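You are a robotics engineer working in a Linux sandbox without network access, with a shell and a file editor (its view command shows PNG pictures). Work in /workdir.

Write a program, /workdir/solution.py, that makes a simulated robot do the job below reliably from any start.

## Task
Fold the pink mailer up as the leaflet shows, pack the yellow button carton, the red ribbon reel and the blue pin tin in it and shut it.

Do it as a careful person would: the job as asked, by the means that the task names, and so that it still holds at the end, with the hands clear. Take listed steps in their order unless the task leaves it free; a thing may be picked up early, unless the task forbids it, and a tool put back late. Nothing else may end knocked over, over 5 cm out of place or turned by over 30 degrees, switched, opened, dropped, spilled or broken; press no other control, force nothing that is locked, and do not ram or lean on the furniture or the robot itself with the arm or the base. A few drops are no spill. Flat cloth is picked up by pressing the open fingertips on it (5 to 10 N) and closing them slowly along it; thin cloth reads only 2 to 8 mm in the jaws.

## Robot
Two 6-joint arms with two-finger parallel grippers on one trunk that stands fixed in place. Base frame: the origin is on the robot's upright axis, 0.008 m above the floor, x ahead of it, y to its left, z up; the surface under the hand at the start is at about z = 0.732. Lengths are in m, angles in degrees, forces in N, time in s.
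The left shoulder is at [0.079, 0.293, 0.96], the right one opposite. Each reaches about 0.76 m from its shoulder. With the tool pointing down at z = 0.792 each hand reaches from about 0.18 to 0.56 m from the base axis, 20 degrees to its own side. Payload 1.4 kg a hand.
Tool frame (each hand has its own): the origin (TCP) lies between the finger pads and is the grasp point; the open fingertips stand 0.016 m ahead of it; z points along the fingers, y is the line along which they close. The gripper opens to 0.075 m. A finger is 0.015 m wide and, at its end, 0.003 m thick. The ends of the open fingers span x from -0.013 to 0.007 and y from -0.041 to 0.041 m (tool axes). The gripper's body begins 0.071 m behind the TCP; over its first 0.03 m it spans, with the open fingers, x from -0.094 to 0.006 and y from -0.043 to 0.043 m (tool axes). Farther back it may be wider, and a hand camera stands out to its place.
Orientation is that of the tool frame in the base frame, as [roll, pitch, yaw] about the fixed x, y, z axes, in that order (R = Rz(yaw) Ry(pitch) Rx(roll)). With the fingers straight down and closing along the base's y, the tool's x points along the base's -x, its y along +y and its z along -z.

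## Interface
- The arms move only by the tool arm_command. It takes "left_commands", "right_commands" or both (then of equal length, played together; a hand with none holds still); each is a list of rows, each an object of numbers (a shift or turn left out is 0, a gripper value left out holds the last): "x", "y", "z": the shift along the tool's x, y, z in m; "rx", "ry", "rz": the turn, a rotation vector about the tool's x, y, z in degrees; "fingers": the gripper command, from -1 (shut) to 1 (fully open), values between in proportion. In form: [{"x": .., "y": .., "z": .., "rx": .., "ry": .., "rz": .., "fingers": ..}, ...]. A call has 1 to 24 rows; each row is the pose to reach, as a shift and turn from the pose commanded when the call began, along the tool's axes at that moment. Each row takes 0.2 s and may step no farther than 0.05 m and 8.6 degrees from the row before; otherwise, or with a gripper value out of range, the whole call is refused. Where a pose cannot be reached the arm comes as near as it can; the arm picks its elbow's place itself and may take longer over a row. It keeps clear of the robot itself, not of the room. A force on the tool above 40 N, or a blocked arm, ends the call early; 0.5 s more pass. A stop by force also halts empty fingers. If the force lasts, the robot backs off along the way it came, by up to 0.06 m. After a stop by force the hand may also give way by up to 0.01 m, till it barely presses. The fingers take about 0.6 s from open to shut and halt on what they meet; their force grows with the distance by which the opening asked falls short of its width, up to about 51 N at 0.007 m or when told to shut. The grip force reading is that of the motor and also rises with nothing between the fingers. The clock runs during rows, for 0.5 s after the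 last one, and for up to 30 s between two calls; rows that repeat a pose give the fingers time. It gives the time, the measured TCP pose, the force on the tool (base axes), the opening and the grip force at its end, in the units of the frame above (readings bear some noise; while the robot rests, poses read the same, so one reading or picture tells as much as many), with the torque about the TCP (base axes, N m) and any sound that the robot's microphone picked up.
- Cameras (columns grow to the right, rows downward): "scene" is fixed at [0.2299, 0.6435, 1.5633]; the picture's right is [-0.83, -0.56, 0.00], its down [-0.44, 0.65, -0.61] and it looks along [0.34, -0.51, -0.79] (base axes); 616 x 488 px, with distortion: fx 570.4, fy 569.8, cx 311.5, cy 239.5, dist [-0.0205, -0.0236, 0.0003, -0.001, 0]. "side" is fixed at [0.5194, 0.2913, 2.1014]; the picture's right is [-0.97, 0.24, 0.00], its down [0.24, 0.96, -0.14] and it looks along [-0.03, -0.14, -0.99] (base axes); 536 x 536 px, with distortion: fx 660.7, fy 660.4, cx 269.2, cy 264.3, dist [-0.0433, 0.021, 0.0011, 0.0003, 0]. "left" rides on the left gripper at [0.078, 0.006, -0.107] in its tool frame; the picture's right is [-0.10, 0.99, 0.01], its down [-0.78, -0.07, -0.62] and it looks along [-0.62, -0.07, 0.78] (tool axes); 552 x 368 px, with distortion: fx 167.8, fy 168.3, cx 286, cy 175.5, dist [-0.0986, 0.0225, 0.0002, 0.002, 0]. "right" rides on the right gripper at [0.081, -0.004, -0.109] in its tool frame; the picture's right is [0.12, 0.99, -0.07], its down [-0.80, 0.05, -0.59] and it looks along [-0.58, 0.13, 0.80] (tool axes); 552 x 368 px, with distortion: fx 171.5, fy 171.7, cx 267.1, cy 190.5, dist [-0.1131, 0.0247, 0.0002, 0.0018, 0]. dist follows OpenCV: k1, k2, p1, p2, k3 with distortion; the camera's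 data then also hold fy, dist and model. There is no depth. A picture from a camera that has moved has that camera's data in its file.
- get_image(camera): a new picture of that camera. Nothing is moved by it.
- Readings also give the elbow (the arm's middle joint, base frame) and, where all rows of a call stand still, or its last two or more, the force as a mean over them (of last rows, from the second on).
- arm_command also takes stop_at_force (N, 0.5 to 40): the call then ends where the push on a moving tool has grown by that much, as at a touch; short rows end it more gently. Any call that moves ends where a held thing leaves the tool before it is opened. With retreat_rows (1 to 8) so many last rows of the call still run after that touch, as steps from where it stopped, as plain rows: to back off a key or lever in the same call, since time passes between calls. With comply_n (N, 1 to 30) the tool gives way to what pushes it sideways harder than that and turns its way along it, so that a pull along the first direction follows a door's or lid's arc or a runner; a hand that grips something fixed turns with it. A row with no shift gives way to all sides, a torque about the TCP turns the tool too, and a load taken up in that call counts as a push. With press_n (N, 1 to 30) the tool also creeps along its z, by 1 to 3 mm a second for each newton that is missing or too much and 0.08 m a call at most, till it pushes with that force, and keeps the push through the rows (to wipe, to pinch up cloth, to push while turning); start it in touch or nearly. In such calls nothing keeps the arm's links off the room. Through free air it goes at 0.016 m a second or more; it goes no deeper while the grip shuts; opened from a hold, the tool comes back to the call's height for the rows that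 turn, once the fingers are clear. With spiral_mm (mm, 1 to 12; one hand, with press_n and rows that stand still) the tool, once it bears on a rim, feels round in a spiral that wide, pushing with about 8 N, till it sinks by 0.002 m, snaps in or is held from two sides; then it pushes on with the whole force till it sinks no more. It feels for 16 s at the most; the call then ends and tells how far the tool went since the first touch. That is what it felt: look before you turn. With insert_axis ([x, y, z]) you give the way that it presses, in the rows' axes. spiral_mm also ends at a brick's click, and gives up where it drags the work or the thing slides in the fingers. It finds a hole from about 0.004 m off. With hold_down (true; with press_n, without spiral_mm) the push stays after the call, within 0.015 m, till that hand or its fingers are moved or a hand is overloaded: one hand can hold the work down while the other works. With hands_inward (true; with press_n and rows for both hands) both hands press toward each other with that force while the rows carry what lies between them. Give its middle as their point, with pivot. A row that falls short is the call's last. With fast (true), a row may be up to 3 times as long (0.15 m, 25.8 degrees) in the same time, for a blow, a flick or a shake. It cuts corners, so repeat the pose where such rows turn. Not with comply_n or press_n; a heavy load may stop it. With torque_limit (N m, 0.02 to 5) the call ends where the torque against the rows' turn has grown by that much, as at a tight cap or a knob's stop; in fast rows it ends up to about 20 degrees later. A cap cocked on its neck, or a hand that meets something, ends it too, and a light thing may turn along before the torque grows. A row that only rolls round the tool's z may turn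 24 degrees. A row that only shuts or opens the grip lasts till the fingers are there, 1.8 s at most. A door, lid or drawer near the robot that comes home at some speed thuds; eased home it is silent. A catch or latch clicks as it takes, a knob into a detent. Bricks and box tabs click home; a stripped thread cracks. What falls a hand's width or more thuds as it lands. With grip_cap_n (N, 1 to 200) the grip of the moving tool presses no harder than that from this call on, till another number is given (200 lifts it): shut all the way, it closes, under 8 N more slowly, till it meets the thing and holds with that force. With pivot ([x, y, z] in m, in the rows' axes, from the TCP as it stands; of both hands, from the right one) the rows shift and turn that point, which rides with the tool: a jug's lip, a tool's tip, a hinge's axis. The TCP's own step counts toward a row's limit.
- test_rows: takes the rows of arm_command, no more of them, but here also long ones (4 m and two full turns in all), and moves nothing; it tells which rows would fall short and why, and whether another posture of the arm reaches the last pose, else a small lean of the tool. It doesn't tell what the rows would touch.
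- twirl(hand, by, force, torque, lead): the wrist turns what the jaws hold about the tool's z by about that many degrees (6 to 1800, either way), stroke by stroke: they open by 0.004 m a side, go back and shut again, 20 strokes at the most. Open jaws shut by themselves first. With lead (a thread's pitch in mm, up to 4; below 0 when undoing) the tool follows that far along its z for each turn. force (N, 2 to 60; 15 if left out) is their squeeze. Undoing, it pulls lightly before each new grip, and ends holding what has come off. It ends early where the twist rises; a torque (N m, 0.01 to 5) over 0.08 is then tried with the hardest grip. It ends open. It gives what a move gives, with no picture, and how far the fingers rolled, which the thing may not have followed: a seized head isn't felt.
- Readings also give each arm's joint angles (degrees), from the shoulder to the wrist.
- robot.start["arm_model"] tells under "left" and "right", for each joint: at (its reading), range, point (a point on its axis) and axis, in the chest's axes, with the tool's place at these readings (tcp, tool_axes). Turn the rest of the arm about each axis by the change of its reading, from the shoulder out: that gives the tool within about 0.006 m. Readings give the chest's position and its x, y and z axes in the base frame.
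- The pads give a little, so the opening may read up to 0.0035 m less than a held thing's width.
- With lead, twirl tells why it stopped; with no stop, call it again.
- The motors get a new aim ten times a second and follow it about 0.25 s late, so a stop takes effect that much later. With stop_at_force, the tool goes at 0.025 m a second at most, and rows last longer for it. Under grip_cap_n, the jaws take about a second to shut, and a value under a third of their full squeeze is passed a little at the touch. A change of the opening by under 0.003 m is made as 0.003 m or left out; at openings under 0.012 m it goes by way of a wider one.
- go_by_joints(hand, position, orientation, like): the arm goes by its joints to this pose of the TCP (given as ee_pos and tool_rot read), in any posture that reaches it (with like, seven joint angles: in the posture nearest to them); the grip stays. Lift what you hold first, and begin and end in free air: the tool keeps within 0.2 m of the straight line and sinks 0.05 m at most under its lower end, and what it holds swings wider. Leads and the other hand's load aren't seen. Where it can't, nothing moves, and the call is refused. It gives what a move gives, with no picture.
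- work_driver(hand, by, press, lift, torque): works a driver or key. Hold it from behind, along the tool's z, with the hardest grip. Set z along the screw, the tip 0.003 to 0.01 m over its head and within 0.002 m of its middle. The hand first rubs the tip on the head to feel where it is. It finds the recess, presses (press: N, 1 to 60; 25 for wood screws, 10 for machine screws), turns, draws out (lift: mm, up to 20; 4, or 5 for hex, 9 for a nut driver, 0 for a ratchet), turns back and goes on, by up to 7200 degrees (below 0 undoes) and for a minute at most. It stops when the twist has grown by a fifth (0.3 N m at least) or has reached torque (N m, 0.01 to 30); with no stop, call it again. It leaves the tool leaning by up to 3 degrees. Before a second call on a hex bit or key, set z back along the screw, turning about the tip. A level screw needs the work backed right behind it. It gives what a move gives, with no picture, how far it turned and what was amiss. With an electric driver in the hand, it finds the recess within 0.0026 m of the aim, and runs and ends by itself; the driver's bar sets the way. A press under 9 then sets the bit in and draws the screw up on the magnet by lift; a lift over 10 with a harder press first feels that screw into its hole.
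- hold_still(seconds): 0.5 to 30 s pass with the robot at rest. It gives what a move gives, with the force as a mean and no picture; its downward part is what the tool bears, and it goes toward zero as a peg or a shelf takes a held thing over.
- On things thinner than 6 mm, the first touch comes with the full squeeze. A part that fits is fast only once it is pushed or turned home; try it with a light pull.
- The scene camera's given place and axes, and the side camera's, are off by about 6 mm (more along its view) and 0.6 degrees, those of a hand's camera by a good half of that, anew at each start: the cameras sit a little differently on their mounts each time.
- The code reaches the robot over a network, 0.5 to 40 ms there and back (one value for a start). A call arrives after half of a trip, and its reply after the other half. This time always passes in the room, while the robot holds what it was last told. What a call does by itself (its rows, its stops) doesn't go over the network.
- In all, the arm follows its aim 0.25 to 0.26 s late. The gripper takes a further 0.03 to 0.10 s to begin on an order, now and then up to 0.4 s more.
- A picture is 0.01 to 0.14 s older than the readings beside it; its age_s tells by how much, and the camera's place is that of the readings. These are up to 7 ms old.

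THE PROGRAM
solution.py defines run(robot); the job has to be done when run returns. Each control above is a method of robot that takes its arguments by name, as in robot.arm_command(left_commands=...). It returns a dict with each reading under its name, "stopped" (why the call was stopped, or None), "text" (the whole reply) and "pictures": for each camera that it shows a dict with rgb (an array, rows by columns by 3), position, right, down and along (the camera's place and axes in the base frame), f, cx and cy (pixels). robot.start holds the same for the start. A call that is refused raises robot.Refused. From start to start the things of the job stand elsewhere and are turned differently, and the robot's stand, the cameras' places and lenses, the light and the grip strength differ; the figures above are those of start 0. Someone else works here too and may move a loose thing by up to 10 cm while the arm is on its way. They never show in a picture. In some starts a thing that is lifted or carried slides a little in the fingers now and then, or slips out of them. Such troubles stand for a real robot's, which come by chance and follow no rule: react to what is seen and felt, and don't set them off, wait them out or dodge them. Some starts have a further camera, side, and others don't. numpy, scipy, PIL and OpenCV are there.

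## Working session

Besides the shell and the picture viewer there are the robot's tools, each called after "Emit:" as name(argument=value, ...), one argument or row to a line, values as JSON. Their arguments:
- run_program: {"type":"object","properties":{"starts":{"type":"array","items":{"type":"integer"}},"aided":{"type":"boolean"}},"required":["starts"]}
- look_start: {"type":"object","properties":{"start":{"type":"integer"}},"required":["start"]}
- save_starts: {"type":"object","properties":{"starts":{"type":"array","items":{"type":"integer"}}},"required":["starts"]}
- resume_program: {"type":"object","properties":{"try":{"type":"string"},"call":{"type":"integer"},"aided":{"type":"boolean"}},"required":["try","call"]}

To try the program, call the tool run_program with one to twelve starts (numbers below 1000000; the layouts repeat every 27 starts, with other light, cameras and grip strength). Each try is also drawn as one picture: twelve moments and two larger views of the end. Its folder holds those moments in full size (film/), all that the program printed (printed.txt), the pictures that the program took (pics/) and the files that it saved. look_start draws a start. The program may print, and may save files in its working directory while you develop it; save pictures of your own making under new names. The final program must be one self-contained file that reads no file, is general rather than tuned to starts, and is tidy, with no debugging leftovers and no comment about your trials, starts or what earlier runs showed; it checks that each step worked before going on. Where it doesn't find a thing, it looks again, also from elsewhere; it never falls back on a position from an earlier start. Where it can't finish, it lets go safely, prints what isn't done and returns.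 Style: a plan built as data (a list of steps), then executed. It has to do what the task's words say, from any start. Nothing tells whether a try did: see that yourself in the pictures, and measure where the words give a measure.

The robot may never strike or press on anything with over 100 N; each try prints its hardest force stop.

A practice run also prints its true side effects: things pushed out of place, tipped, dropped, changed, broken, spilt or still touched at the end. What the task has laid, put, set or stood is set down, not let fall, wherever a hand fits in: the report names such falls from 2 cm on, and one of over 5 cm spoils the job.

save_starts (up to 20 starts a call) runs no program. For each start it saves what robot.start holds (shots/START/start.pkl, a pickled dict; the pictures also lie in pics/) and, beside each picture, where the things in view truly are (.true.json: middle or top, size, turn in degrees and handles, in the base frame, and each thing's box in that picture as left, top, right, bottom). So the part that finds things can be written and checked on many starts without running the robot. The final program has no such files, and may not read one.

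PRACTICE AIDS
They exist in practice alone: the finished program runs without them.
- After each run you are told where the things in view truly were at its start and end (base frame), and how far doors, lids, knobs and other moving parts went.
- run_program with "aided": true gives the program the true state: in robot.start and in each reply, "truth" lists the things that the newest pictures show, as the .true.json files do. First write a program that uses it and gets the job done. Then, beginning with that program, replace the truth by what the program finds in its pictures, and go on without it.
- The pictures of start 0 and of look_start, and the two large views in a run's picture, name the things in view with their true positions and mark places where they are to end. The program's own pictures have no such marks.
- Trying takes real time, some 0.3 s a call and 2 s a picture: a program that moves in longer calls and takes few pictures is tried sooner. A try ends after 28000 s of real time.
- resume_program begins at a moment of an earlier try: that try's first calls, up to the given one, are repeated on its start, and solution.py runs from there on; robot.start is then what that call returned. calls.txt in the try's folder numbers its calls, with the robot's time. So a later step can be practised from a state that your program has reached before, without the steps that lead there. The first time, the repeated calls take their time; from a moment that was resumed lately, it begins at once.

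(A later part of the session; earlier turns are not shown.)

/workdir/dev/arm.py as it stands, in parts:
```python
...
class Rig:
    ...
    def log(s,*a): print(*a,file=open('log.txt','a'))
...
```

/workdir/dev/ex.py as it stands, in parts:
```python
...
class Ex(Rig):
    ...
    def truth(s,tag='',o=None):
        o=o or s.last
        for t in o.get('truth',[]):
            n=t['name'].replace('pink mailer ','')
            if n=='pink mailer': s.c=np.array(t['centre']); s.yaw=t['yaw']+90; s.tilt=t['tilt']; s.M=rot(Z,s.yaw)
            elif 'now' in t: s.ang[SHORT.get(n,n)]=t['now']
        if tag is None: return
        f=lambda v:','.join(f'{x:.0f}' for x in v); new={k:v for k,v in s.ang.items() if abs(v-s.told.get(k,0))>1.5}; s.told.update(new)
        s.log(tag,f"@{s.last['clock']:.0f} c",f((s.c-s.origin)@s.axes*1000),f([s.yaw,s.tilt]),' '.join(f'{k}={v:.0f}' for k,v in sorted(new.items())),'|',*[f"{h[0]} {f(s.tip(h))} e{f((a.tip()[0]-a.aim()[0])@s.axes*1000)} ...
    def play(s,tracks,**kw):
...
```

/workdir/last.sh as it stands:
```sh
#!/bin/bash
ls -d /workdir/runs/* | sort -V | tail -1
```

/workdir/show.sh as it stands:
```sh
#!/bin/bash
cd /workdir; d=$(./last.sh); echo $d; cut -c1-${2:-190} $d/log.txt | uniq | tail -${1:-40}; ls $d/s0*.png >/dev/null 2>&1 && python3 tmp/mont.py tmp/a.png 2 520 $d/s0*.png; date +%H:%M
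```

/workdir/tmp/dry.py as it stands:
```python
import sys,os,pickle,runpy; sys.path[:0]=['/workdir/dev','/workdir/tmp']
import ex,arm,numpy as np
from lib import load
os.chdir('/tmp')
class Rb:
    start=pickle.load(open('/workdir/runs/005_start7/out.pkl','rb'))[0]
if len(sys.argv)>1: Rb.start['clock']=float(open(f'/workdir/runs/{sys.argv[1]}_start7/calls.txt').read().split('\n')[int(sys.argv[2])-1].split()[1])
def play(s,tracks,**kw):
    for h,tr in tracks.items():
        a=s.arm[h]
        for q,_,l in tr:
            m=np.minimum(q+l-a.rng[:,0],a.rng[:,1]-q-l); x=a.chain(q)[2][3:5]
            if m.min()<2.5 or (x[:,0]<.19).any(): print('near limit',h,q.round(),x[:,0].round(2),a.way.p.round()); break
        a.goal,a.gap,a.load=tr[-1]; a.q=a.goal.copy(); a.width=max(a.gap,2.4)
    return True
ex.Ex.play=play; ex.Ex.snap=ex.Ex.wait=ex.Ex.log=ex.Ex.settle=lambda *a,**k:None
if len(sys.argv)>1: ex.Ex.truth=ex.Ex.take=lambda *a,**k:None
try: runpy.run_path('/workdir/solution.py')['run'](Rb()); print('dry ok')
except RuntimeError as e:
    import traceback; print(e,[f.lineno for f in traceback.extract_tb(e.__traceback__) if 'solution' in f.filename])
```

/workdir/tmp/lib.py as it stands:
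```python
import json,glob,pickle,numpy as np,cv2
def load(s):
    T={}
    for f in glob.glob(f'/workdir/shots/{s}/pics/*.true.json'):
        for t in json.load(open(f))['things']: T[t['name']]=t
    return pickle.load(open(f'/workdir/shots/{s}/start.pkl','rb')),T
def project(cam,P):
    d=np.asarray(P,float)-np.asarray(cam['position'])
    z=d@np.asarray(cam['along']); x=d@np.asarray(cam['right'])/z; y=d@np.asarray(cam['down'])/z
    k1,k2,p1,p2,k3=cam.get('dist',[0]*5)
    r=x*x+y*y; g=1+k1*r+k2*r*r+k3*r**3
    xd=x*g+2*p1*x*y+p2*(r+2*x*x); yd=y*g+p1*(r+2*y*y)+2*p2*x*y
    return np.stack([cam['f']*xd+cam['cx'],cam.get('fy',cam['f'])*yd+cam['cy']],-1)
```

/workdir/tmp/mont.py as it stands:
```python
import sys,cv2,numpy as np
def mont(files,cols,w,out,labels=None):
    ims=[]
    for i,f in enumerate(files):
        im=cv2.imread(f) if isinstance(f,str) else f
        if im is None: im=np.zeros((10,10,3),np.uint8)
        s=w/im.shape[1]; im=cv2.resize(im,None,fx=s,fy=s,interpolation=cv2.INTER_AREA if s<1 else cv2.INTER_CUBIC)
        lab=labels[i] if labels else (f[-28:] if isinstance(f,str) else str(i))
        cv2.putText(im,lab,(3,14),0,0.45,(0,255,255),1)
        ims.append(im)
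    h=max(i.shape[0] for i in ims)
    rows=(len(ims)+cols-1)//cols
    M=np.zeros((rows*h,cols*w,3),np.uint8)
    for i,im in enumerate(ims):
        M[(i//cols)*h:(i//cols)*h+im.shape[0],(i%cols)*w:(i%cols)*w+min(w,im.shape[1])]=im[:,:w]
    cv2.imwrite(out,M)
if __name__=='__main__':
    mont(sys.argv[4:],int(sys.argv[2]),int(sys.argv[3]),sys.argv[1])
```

Emit:
resume_program(
  try="043_start7",
  call=15,
  aided=true,
)

```text
start 7: the program ran to its end; ended at 59 s after 24 calls; force stops 0; side effects: notions mailer is still touched; picture: runs/044_start7/film.png
truly, at the start (base frame, m): pink mailer middle [0.348, 0.094, 0.741], turned -79.0 degrees; yellow button carton middle [0.457, -0.227, 0.757], turned 136.0 degrees; pink mailer inside top [0.352, 0.095, 0.742], turned -79.0 degrees; red ribbon reel middle [0.307, -0.225, 0.758], turned 7.0 degrees; blue pin tin middle [0.376, -0.238, 0.756], turned 52.0 degrees; pink mailer front wall middle [0.259, 0.077, 0.741], turned to 0.0 degrees (shut 90.0, open 0.0); pink mailer right front ear middle [0.283, -0.037, 0.741], turned to -0.0 degrees (shut 90.0, open 0.0); notions board middle [0.373, -0.232, 0.744], turned -87.0 degrees; pink mailer right outer wall middle [0.372, -0.028, 0.741], turned to -0.0 degrees (shut 90.0, open 0.0); pink mailer right wall top middle [0.379, -0.063, 0.741], turned to 0.0 degrees (shut 90.0, open 0.0); pink mailer right inner wall middle [0.385, -0.096, 0.741], turned to 0.0 degrees (shut 90.0, open 0.0); pink mailer left front ear middle [0.237, 0.191, 0.741], turned to -0.0 degrees (shut 90.0, open 0.0); pink mailer back wall middle [0.437, 0.112, 0.741], turned to -0.0 degrees (shut 90.0, open 0.0); pink mailer left outer wall middle [0.323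, 0.217, 0.741], turned to -0.0 degrees (shut 90.0, open 0.0); pink mailer right back ear middle [0.458, -0.002, 0.741], turned to 0.0 degrees (shut 90.0, open 0.0); pink mailer left wall top middle [0.316, 0.251, 0.741], turned to 0.0 degrees (shut 90.0, open 0.0)
truly, at the end (base frame, m): pink mailer middle [0.378, 0.099, 0.741], turned -89.0 degrees; yellow button carton middle [0.457, -0.227, 0.757], turned 136.0 degrees; pink mailer inside top [0.382, 0.099, 0.742], turned -89.0 degrees; red ribbon reel middle [0.307, -0.225, 0.758], turned 7.0 degrees; blue pin tin middle [0.376, -0.238, 0.756], turned 52.0 degrees; pink mailer right outer wall middle [0.38, -0.026, 0.741], turned to 0.0 degrees (shut 90.0, open 0.0); pink mailer right wall top middle [0.381, -0.061, 0.741], turned to 0.1 degrees (shut 90.0, open 0.0); pink mailer right back ear middle [0.469, -0.015, 0.741], turned to 0.0 degrees (shut 90.0, open 0.0); pink mailer left front ear middle [0.286, 0.213, 0.741], turned to 0.0 degrees (shut 90.0, open 0.0); pink mailer back wall middle [0.468, 0.101, 0.741], turned to 0.0 degrees (shut 90.0, open 0.0); pink mailer front wall middle [0.288, 0.097, 0.741], turned to 0.0 degrees (shut 90.0, open 0.0); pink mailer right front ear middle [0.291, -0.019, 0.741], turned to 0.0 degrees (shut 90.0, open 0.0); pink mailer left outer wall middle [0.375, 0.224, 0.741], turned to 0.0 degrees (shut 90.0, open 0.0); pink mailer right inner wall middle [0.382, -0.095, 0.741], turned to -0.0 degrees (shut 90.0, open 0.0); pink mailer left wall top middle [0.374, 0.259, 0.741], turned to 0.1 degrees (shut 90.0, open 0.0); pink mailer left inner wall middle [0.373, 0.293, 0.741], turned to -0.0 degrees (shut 90.0, open 0.0)
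truly, parts that move: pink mailer front wall turns from 90 (shut) to 0 (open) degrees: 0 at the start, 0 to 0 on the way, 0 at the end; pink mailer right front ear turns from 90 (shut) to 0 (open) degrees: -0 at the start, -0 to -0 on the way, 0 at the end; pink mailer right outer wall turns from 90 (shut) to 0 (open) degrees: -0 at the start, -0 to -0 on the way, 0 at the end; pink mailer right wall top turns from 90 (shut) to 0 (open) degrees: 0 at the start, 0 to 0.1 on the way, 0.1 at the end; pink mailer right inner wall turns from 90 (shut) to 0 (open) degrees: 0 at the start, 0 to 0 on the way, -0 at the end; pink mailer left front ear turns from 90 (shut) to 0 (open) degrees: -0 at the start, -0 to -0 on the way, 0 at the end; pink mailer back wall turns from 90 (shut) to 0 (open) degrees: -0 at the start, -0 to -0 on the way, 0 at the end; pink mailer left outer wall turns from 90 (shut) to 0 (open) degrees: -0 at the start, -0 to -0 on the way, 0 at the end
```

```bash
cd /workdir && ./show.sh 40
```

```text
/workdir/runs/044_start7
resumed 18.5 18.5
 @18 c 0,0,0 2,0  | r -91,-133,4 e-1,-22,4 F-2,-12,14 g30
72 @23 c 1,3,0 1,0  | r -79,-115,33 e-2,-1,-2 F2,-1,1 g0
out @28 c 1,3,0 1,0  | r -112,-158,57 e-0,0,-2 F-1,1,-3 g19
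hold @38 c 1,3,0 1,0  | r 7,-56,-3 e-3,-6,-4 F1,1,20 g0
50 @41 c 0,0,0 1,0  | l -56,57,56 e11,-3,6 F-2,1,2 g60
70 @43 c 0,0,0 1,0  | l -32,54,66 e18,-6,9 F-3,2,0 g60
90 @44 c 0,0,0 1,0  | l -11,54,71 e21,-6,11 F-3,1,0 g60
105 @45 c 0,0,0 1,0  | l 9,51,65 e28,-9,10 F-2,1,0 g60
120 @46 c 0,0,0 1,0  | l 21,52,54 e28,-8,6 F-3,1,1 g60
135 @47 c 0,0,0 1,0  | l 36,53,39 e25,-7,0 F-3,1,-0 g75
150 @48 c 0,0,0 1,0  | l 40,54,19 e21,-6,-7 F-3,2,0 g75
160 @49 c 0,0,0 1,0  | l 35,56,9 e12,-4,-10 F-3,2,0 g75
b @56 c 0,0,0 1,0  | l 22,60,16 e-1,0,-2 F-2,2,2 g75
c @59 c 0,0,0 1,0  | l -45,60,64 e-1,0,-0 F2,-2,-1 g75
11:36
```

```bash
cd /workdir && tail -3 runs/043_start7/calls.txt; head -2 runs/043_start7/calls.txt; cat > show.sh <<'E'
#!/bin/bash
cd /workdir; d=${3:-$(./last.sh)}; echo $d; python3 - $d <<'P' | cut -c1-${2:-190} | uniq | tail -${1:-40}
import sys,re
C=[(float(l.split()[1]),l.split()[0]) for l in open(sys.argv[1]+'/calls.txt') if l[0].isdigit()]
for l in open(sys.argv[1]+'/log.txt'): print(re.sub(r'@([\d.]+)',lambda m:'#'+min(C,key=lambda c:abs(c[0]-float(m[1])))[1],l.rstrip()))
P
ls $d/s0*.png >/dev/null 2>&1 && python3 tmp/mont.py tmp/a.png 2 520 $d/s0*.png; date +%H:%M
E
sed -i "s/s.last\['clock'\]:.0f/s.last['clock']:.1f/" dev/ex.py; python3 tmp/dry.py 043 26 | tail -1
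```

```text
25 41.4 s arm_command
26 43.0 s arm_command
27 44.8 s arm_command
1 2.6 s arm_command
2 3.7 s arm_command
dry ok
```

Emit:
resume_program(
  try="043_start7",
  call=26,
  aided=true,
)

```text
start 7: the program ran to its end; ended at 81 s after 24 calls; force stops 0; side effects: notions mailer is still touched; picture: runs/045_start7/film.png
truly, at the start (base frame, m): pink mailer middle [0.348, 0.094, 0.741], turned -79.0 degrees; yellow button carton middle [0.457, -0.227, 0.757], turned 136.0 degrees; pink mailer inside top [0.352, 0.095, 0.742], turned -79.0 degrees; red ribbon reel middle [0.307, -0.225, 0.758], turned 7.0 degrees; blue pin tin middle [0.376, -0.238, 0.756], turned 52.0 degrees; pink mailer front wall middle [0.259, 0.077, 0.741], turned to 0.0 degrees (shut 90.0, open 0.0); pink mailer right front ear middle [0.283, -0.037, 0.741], turned to -0.0 degrees (shut 90.0, open 0.0); notions board middle [0.373, -0.232, 0.744], turned -87.0 degrees; pink mailer right outer wall middle [0.372, -0.028, 0.741], turned to -0.0 degrees (shut 90.0, open 0.0); pink mailer right wall top middle [0.379, -0.063, 0.741], turned to 0.0 degrees (shut 90.0, open 0.0); pink mailer right inner wall middle [0.385, -0.096, 0.741], turned to 0.0 degrees (shut 90.0, open 0.0); pink mailer left front ear middle [0.237, 0.191, 0.741], turned to -0.0 degrees (shut 90.0, open 0.0); pink mailer back wall middle [0.437, 0.112, 0.741], turned to -0.0 degrees (shut 90.0, open 0.0); pink mailer left outer wall middle [0.323, 0.217, 0.741], turned to -0.0 degrees (shut 90.0, open 0.0); pink mailer right back ear middle [0.458, -0.002, 0.741], turned to 0.0 degrees (shut 90.0, open 0.0); pink mailer left wall top middle [0.316, 0.251, 0.741], turned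 to 0.0 degrees (shut 90.0, open 0.0)
truly, at the end (base frame, m): pink mailer middle [0.376, 0.097, 0.741], turned -90.0 degrees; yellow button carton middle [0.457, -0.227, 0.757], turned 136.0 degrees; pink mailer inside top [0.38, 0.097, 0.742], turned -90.0 degrees; red ribbon reel middle [0.307, -0.225, 0.758], turned 7.0 degrees; blue pin tin middle [0.376, -0.238, 0.756], turned 52.0 degrees; pink mailer right outer wall middle [0.376, -0.028, 0.741], turned to 0.1 degrees (shut 90.0, open 0.0); pink mailer left front ear middle [0.29, 0.213, 0.756], turned to 0.0 degrees (shut 90.0, open 0.0); pink mailer front wall middle [0.29, 0.097, 0.757], turned to 30.4 degrees (shut 90.0, open 0.0); pink mailer right back ear middle [0.466, -0.018, 0.741], turned to 0.0 degrees (shut 90.0, open 0.0); pink mailer back wall middle [0.466, 0.098, 0.741], turned to 0.0 degrees (shut 90.0, open 0.0); pink mailer right wall top middle [0.377, -0.063, 0.741], turned to 0.0 degrees (shut 90.0, open 0.0); pink mailer right front ear middle [0.295, -0.018, 0.763], turned to 17.6 degrees (shut 90.0, open 0.0); pink mailer left outer wall middle [0.375, 0.222, 0.741], turned to 0.6 degrees (shut 90.0, open 0.0); pink mailer right inner wall middle [0.377, -0.097, 0.741], turned to -0.1 degrees (shut 90.0, open 0.0); pink mailer left wall top middle [0.375, 0.257, 0.742], turned to 0.1 degrees (shut 90.0, open 0.0); pink mailer left inner wall middle [0.375, 0.291, 0.742], turned to 0.0 degrees (shut 90.0, open 0.0)
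truly, parts that move: pink mailer front wall turns from 90 (shut) to 0 (open) degrees: 0 at the start, 0 to 59.6 on the way, 30.4 at the end; pink mailer right front ear turns from 90 (shut) to 0 (open) degrees: -0 at the start, -0 to 46.2 on the way, 17.6 at the end; pink mailer right outer wall turns from 90 (shut) to 0 (open) degrees: -0 at the start, -0 to 0.2 on the way, 0.1 at the end; pink mailer right wall top turns from 90 (shut) to 0 (open) degrees: 0 at the start, 0 to 0.1 on the way, 0 at the end; pink mailer right inner wall turns from 90 (shut) to 0 (open) degrees: 0 at the start, -0.1 to 0 on the way, -0.1 at the end; pink mailer left front ear turns from 90 (shut) to 0 (open) degrees: -0 at the start, -0 to -0 on the way, 0 at the end; pink mailer back wall turns from 90 (shut) to 0 (open) degrees: -0 at the start, -0 to -0 on the way, 0 at the end; pink mailer left outer wall turns from 90 (shut) to 0 (open) degrees: -0 at the start, -0 to 1.4 on the way, 0.6 at the end
```

```bash
cd /workdir && ./show.sh 40
```

```text
/workdir/runs/045_start7
resumed 43.0 43.0
 #26 c -1,1,0 1,0 fearR=30 front=37 | r -84,-109,32 e-5,2,-3 F-0,-0,-1 g3
72 #27 c -2,1,2 1,1 fearR=3 front=59 | r -80,-113,33 e-3,1,-2 F2,-0,0 g2
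out #29 c -2,1,0 0,0 fearR=18 front=30 | r -111,-160,57 e1,-1,-2 F-0,1,-5 g19
hold #34 c -1,1,0 0,0  | r 8,-55,-3 e-2,-5,-4 F0,1,20 g0
50 #36 c 0,0,0 0,0  | l -55,55,56 e12,-5,6 F-2,1,0 g61
70 #37 c 0,0,0 0,0  | l -32,54,67 e18,-6,10 F-2,1,1 g61
90 #38 c 0,0,0 0,0  | l -13,55,71 e20,-5,10 F-3,1,1 g61
105 #39 c 0,0,0 0,0  | l 8,52,65 e27,-8,10 F-3,1,1 g61
120 #40 c 0,0,0 0,0  | l 22,53,54 e29,-7,6 F-3,1,0 g61
135 #41 c 0,0,0 0,0  | l 38,53,38 e27,-7,-1 F-3,2,0 g75
150 #42 c 0,0,0 0,0  | l 39,54,18 e20,-6,-7 F-3,1,1 g75
160 #43 c 0,0,0 0,0  | l 36,54,8 e13,-6,-10 F-3,1,0 g75
b #47 c 0,0,0 0,0  | l 21,62,14 e-2,2,-5 F1,-1,2 g75
c #49 c 0,0,0 0,0  | l -45,60,64 e-1,-0,0 F2,-2,-1 g75
11:38
```

```bash
cd /workdir && ls && ls dev tmp | head -80 && cat dev/arm.py && cat dev/ex.py && cat solution.py
```

```text
dev
last.sh
pics
runs
shots
show.sh
solution.py
start0
tmp
dev:
__pycache__
arm.py
ex.py
geo.py
kin.py
model.py

tmp:
a.png
arm_v1.py
b.png
cal.pkl
cal7.pkl
calfit.py
calfit2.py
calfit3.py
dry.py
flatfit.py
fric.py
kp.py
lib.py
mont.py
offcal.py
ortho1.png
ortho5.png
ortho7.png
ortho8.png
plot.py
r.py
import numpy as np, cv2
from scipy.spatial.transform import Rotation as Rot
from kin import rot, Rm, rpy
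from model import *
X,Y,Z=np.eye(3)
JOINTS=[0,1,3,4,5,6]
TIP=np.array([0,0,0.016])
FRICTION=np.array([.48,.48,.5,1.05,1.05,.78]); LOADED=np.array([0,.135,.13,.22,.1,0]); DROOP=np.array([0,.033,.027,.06,.2,0]); MASS=np.array([1.3,.9,.46,.36,.6])
LAG=np.array([0,0,0,0.8,0.6,0.6])
def rv(w): 
    n=np.linalg.norm(w); return rot(w,n) if n>1e-9 else np.eye(3)
def turn(R): return Rot.from_matrix(R).as_rotvec(degrees=True)
# offsets 0:6, play 6:12, shift 12:15, tilt 15:18, links 18:23, lateral 23:25, warp 25:34, sag 34:37, mount 37:43
PRIOR=np.r_[[0]*6,-.2,-.06,-.05,-.08,-.16,-.05,0,0,0,0,-.7,0,[0]*5,0,0,[0]*9,0,0,0,[0]*6].astype(float)
SPREAD=np.r_[1,1,1,3,3,3,[.05]*6,10,10,10,.5,.5,1,6,2,2,2,2,2,2,[1]*9,.1,.1,.3,3,3,4,.4,.4,.4].astype(float)
class Arm:
    def __init__(s,start,side):
        m=start['arm_model'][side]; s.side=side
        C=np.array(start['chest axes']).T; c=np.array(start['chest position'])
        s.at=np.array(m['at'])[JOINTS]; s.rng=np.array(m['range'])[JOINTS]
        s.pt=np.array(m['point'])[JOINTS]@C.T+c; s.ax=np.array(m['axis'])[JOINTS]@C.T
        s.ax/=np.linalg.norm(s.ax,axis=1)[:,None]
        s.K=np.array([np.cross(np.eye(3),a) for a in s.ax]); s.K2=s.K@s.K
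        s.tcp=C@m['tcp']+c; s.R0=Rm(start[side+'_tool_rot'])
        s.cal=PRIOR.copy(); s.cal[15:18]=0
        s.sent=(np.array(start[side+'_ee_pos']),s.R0); s.goal=s.at.copy(); s.push=np.zeros(6); s.bias=np.zeros(6); s.q=s.at.copy(); s.gap=75
    def chain(s,q):
        t=np.radians(q-s.at)[:,None,None]; Q=np.eye(3)+np.sin(t)*s.K+(1-np.cos(t))*s.K2
        R=np.eye(3);t=np.zeros(3);pts=np.empty((6,3));axs=np.empty((6,3))
        for i in range(6):
            pts[i]=R@s.pt[i]+t; axs[i]=R@s.ax[i]; R=R@Q[i]; t=pts[i]-R@s.pt[i]
        return R@s.tcp+t,R@s.R0,pts,axs
    def true(s,q,drive=0,cal=None):
        c=s.cal if cal is None else cal
        p,R,pts,axs=s.chain(q+c[:6]+c[6:12]*drive)
        d=np.diff(pts,axis=0); d/=np.linalg.norm(d,axis=1)[:,None]
        p=p+1e-3*(c[18:23]@d+c[23:25]@axs[[1,4]]+10*(p-[.38,.1,.82])@c[25:34].reshape(3,3))
        T=rv(c[15:18]); mid=np.array([.38,.1,.82])
        return T@(p-mid)+mid+1e-3*c[12:15],T@R,pts,axs
    def solve(s,p,R,q=None,fk=None,n=30):
        q=np.array(s.goal if q is None else q,float); fk=fk or s.true
        for _ in range(n):
            pp,RR,pts,axs=fk(q)
            e=np.r_[p-pp,0.2*np.radians(turn(R@RR.T))]
            if e@e<1e-8: break
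            J=np.r_[np.cross(axs,pp-pts).T,0.2*axs.T]
            d=np.degrees(np.linalg.solve(J.T@J+1e-4*np.eye(6),J.T@e)); d*=min(1,25/np.abs(d).max())
            q=np.clip(q+d,s.rng[:,0]+2,s.rng[:,1]-2)
        return q,np.linalg.norm(e)
    def lead(s,q,push):
        p,R,pts,axs=s.chain(q); com=np.r_[(pts[1:5]+pts[2:6])/2,[pts[5]+.04*R[:,2]]]
        t=np.array([9.81*MASS[max(j-1,0):]@np.cross(Z,com[max(j-1,0):]-pts[j])@axs[j] for j in range(6)])
        return push*(FRICTION+LOADED*abs(t)-s.cal[6:12])-DROOP*t
    def tip(s):
        p,R=s.true(s.q,s.push)[:2]; return p+R@TIP,R
    def aim(s):
        p,R=s.true(s.goal)[:2]; return p+R@TIP,R
STIFFNESS=np.radians([80,80,80,10,10,10.])
class Way:
    def __init__(s,p,R,gap=0,force=(0,0,0)): s.p=np.array(p,float); s.R=R; s.gap=gap; s.force=np.array(force,float)
    def but(s,shift=0,**k): return Way(**{**s.__dict__,'p':s.p+shift,**k})
class Rig:
    def __init__(s,robot):
        s.robot=robot; s.arm={h:Arm(robot.start,h) for h in('left','right')}; s.take(robot.start); s.origin=np.zeros(3); s.axes=np.eye(3)
        for a in s.arm.values(): a.load=np.zeros(6); a.step=0*a.load
    def take(s,o):
        s.last=o
        for h,a in s.arm.items():
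            a.read=(np.array(o[h+'_ee_pos']),Rm(o[h+'_tool_rot'])); a.q=np.array(o[h+'_joint angles'])[JOINTS]
            a.force=np.array(o[h+'_wrist_force']); a.width=o[h+'_grip_width']*1000
    def play(s,tracks,**kw):
        """tracks: hand -> list of (joint angles, gap, extra angles that bear the load)"""
        n=max(map(len,tracks.values()))
        for k in range(0,n,24):
            cmds={}
            for h,tr in tracks.items():
                a=s.arm[h]; p0,R0=a.sent; rows=[]
                for i in range(k,min(n,k+24)):
                    q,a.gap,a.load=tr[min(i,len(tr)-1)]
                    a.push=np.clip(a.push+(q-a.goal)/0.15,-1,1); a.goal=q
                    nxt=tr[i+1][0]-q if i+1<min(len(tr),k+24) else 0*q
                    p,R=a.chain(np.clip(q+a.load+a.lead(q,a.push)+LAG*nxt,a.rng[:,0]+.5,a.rng[:,1]-.5))[:2]; a.sent=(p,R)
                    rows.append(dict(zip(('x','y','z','rx','ry','rz','fingers'),np.r_[R0.T@(p-p0),turn(R0.T@R),np.clip(a.gap/37.5-1,-1,1)].tolist())))
                cmds[h+'_commands']=rows
            o=s.robot.arm_command(**cmds,fast=True,**kw); s.take(o)
            extra={k:v for k,v in o.items() if k not in s.robot.start and 'allow a turn' not in k and 'mean force' not in k and k!='stops so far'}
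            if extra: s.log('EXTRA',extra)
            if o['stopped']:
                s.log('STOPPED',o['stopped'])
                for h in tracks:
                    a=s.arm[h]; a.sent=a.read; a.goal=a.q.copy(); a.push*=0; a.load=0*a.load; a.bias*=0
                return False
        return True
    def world(s,w): return s.origin+s.axes@w.p/1000,s.axes@w.R
    def tip(s,h): return (s.arm[h].tip()[0]-s.origin)@s.axes*1000
    def track(s,h,ways,speed=50,spin=35):
        a=s.arm[h]; p0,R0=a.aim(); g0=a.gap; l0=a.load; q=a.goal; tr=[]
        for w in ways:
            p,R=s.world(w); t=turn(R@R0.T); qs=[]
            n=int(max(np.linalg.norm(p-p0)*1000/speed,np.linalg.norm(t)/spin,abs(w.gap-g0)/100)/0.2+0.999) or 1
            for f in np.arange(1,n+1)/n:
                Rt=rv(t*f)@R0; q,e=a.solve(p0+f*(p-p0)-Rt@TIP,Rt,q); qs.append((q,f))
                if e>0.01: raise RuntimeError(f'UNREACHABLE {h} {e} {q.round()}')
            pts,axs=a.chain(q)[2:]; l=np.cross(axs,p-pts)@(s.axes@w.force)/STIFFNESS+a.bias
            tr+=[(q,g0+f*(w.gap-g0),l0+f*(l-l0)) for q,f in qs]; p0,R0,g0,l0=p,R,w.gap,l
        a.way=w; return tr
    def move(s,speed=50,spin=35,keep=False,grip=None,**hands):
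        for h in hands: s.arm[h].bias=s.arm[h].bias*keep
        return s.play({h:s.track(h,w if isinstance(w,list) else [w],speed,spin) for h,w in hands.items()},**({'grip_cap_n':grip} if grip else {}))
    def settle(s,h,ignore=None,tol=1.5,tries=3,limit=6):
        """nudge the joints until the fingertip is where it was sent"""
        a=s.arm[h]
        for _ in range(tries):
            p,R=a.aim(); e=p-a.tip()[0]; n=np.zeros(3) if ignore is None else s.axes@ignore
            if np.linalg.norm(e-n*(e@n))*1000<tol: return True
            d=a.solve(p-n*(e@n)-R@TIP,R)[0]-a.q-a.cal[6:12]*a.push; d[abs(d)<.12]=0
            bias=np.clip(a.bias+d,-limit*np.array([.3,.3,.3,1.3,1,.6]),limit*np.array([.3,.3,.3,1.3,1,.6])); a.push=np.clip(a.push+d/.15,-1,1)
            load=a.load+bias-a.bias; a.bias=bias; s.play({h:[(a.goal,a.gap,load)]})
        return False
    def press(s,h,w,force):
        s.move(**{h:[w]+[w.but(force=-force*f*Z) for f in(.3,.65,1)]}); a=s.arm[h]; a.push*=0; s.play({h:[(a.goal,a.gap,a.load)]})
    def swing_track(s,h,w):
        a=s.arm[h]; p,R=s.world(w); q,e=min((a.solve(p-R@TIP,R,np.r_[a.at[:5],r],n=50) for r in (0,-90,90)),key=lambda r:r[1])
        if e>0.01: raise RuntimeError(f'UNREACHABLE swing {h} {e} {q.round()}')
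        n=int(np.max(np.abs(q-a.goal)/[6,6,6,7,7,9]))+2; a.bias=0*a.bias; a.way=w
        return [(a.goal+(q-a.goal)*t,a.gap+(w.gap-a.gap)*t,a.load*(1-t)) for t in (1-np.cos(np.pi*np.arange(1,n+1)/n))/2]
    def swing(s,**hands): return s.play({h:s.swing_track(h,w) for h,w in hands.items()})
    def wait(s,t): s.take(s.robot.hold_still(seconds=t))
    def log(s,*a): print(*a,file=open('log.txt','a'))
def calibrate(a,obs):
    """obs: (q, drive, camera R and p in the tool, seen R, seen p, weight)"""
    def res(c):
        r=[(c-PRIOR)/SPREAD]
        for q,drive,Rc,pc,Rs,ps,W in obs:
            p,R=a.true(q,drive,c)[:2]
            r.append(W@np.r_[np.radians(turn(R@rv(c[40:43])@Rc@Rs.T)),p+R@(pc+1e-3*c[37:40])-ps])
        return np.concatenate(r)
    c=a.cal.copy()
    for _ in range(3):
        r=res(c); J=np.stack([(res(c+1e-3*e)-r)/1e-3 for e in np.eye(len(c))],1); c-=np.linalg.lstsq(J,r,rcond=None)[0]
    a.cal=c; return np.sqrt(np.mean(res(c)**2))
import pickle, glob, os
from arm import *
import geo
from geo import on, flat_hand, ori
np.set_printoptions(precision=1,suppress=True,linewidth=220)
SHORT={'front wall':'front','back wall':'back','lid':'lid','tuck flap':'tuck'}
for w,c in(('left','L'),('right','R')):
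    SHORT.update({f'{w} front ear':'fear'+c,f'{w} back ear':'bear'+c,f'{w} outer wall':'outer'+c,f'{w} wall top':'top'+c,f'{w} inner wall':'inner'+c,f'{w} lid wing':'wing'+c})
class Ex(Rig):
    def setup(s,cal):
        for h,c in pickle.load(open(cal,'rb')).items(): s.arm[h].cal=c
        s.ang={}; s.told={}; s.moved=[]; s.truth(); s.fix()
    def fix(s): s.truth(None); s.origin=s.c.copy(); s.axes=s.M.copy()
    def truth(s,tag='',o=None):
        o=o or s.last
        for t in o.get('truth',[]):
            n=t['name'].replace('pink mailer ','')
            if n=='pink mailer': s.c=np.array(t['centre']); s.yaw=t['yaw']+90; s.tilt=t['tilt']; s.M=rot(Z,s.yaw)
            elif 'now' in t: s.ang[SHORT.get(n,n)]=t['now']
        if tag is None: return
        f=lambda v:','.join(f'{x:.0f}' for x in v); new={k:v for k,v in s.ang.items() if abs(v-s.told.get(k,0))>1.5}; s.told.update(new)
        s.log(tag,f"@{s.last['clock']:.1f} c",f((s.c-s.origin)@s.axes*1000),f([s.yaw,s.tilt]),' '.join(f'{k}={v:.0f}' for k,v in sorted(new.items())),'|',*[f"{h[0]} {f(s.tip(h))} e{f((a.tip()[0]-a.aim()[0])@s.axes*1000)} F{f(a.force@s.M)} g{a.width:.0f}" for h,a in s.arm.items() if h in s.moved])
    def play(s,tracks,**kw):
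        s.moved=list(tracks); r=Rig.play(s,tracks,**kw); s.save()
        if (not r and 'stop_at_force' not in kw) or any('out of reach' in k for k in s.last): s.truth('ABORT'); raise RuntimeError('abort')
        return r
    def save(s): pickle.dump({k:v for k,v in s.__dict__.items() if k!='robot'},open('states.pkl','ab'))
    def snap(s,tag='',cams=('scene',)):
        for c in cams: o=s.robot.get_image(camera=c); s.truth(tag if c==cams[-1] else None,o); s.n=getattr(s,'n',0)+1; cv2.imwrite(f's{s.n:03d}_{tag}_{c}.png',o['pictures'][c]['rgb'][...,::-1])
def resume(robot,run):
    f=open(glob.glob(f'/workdir/runs/{run}*/states.pkl')[0],'rb'); S=[]
    while True:
        try: S.append(pickle.load(f))
        except EOFError: break
    g=Ex.__new__(Ex); g.__dict__=[d for d in S if d['last']['clock']<=robot.start['clock']+.3][-1]; g.robot=robot
    g.log('resumed',g.last['clock'],robot.start['clock']); g.take(robot.start); g.truth(); return g
def rear(p,R,gap,push,force=(0,0,0)):
    """pose whose rear finger (seen along push) has its tip at p"""
    return Way(np.array(p,float)+np.sign(R[:,1]@push)*R[:,1]*gap/2,R,gap,force)
import sys; sys.path[:0]=['/workdir/dev']
from ex import *
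def run(robot):
    g=resume(robot,'043')
    L=Way((-10,50,1),ori(0,0,-15))
    P=lambda v,w,lean=25,gap=30,f=(0,0,0):rear((-90,-v,w),ori(0,0,lean),gap,Y,f)
    def G(th,lam,eps,gap=0,v=114): return Way(*on('fearR',dict(front=th,fearR=eps),(-98,-v,0),flat_hand(lam)),gap)
    g.move(50,25,right=[G(55,52,15),G(62,48,0)]); g.truth('72')
    g.wait(2); g.move(50,25,right=[G(50,48,6),G(40,48,10,12),G(40,48,10,20).but((-25,-45,30))]); g.snap('out',('left',))
    g.move(left=[L,L.but(90*Z)],right=g.arm['right'].way.but(30*Z))
    L=Way((10,-50,1),ori(0,5,25))
    P=lambda u,w,lean=25,gap=30,f=(0,0,0):rear((u,60,w),ori(-90,lean,0),gap,X,f)
    def A(th,r,lean=25,gap=30,f=0,fr=0):
        p,N=on('front',dict(front=th),(-59-r,55,-2),np.eye(3)); return P(p[0],p[2],lean,gap,N[:,2]*f+N[:,0]*fr)
    g.swing(right=L.but((0,-40,90)),left=P(-128,70,20,60)); g.press('right',L,20); g.truth('hold'); g.fix()
    g.move(left=[P(-122,28,20,60)])
    for th,r,lean,gap in((50,54,20,60),(70,50,20,60),(90,50,20,60),(105,48,15,60),(120,48,10,40),(135,48,5,0),(150,48,0,0),(160,48,0,0)):
        g.move(30,left=A(th,r,lean,max(gap,60) if th<125 else 75,th/24)); g.truth(str(th))
        if abs(g.yaw)>12: return
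    g.settle('left'); g.wait(4); g.snap('b',('right',))
    g.move(left=[A(130,48,10,75),A(100,48,20,75),A(70,55,20,75)]); g.snap('c',('right',))
```

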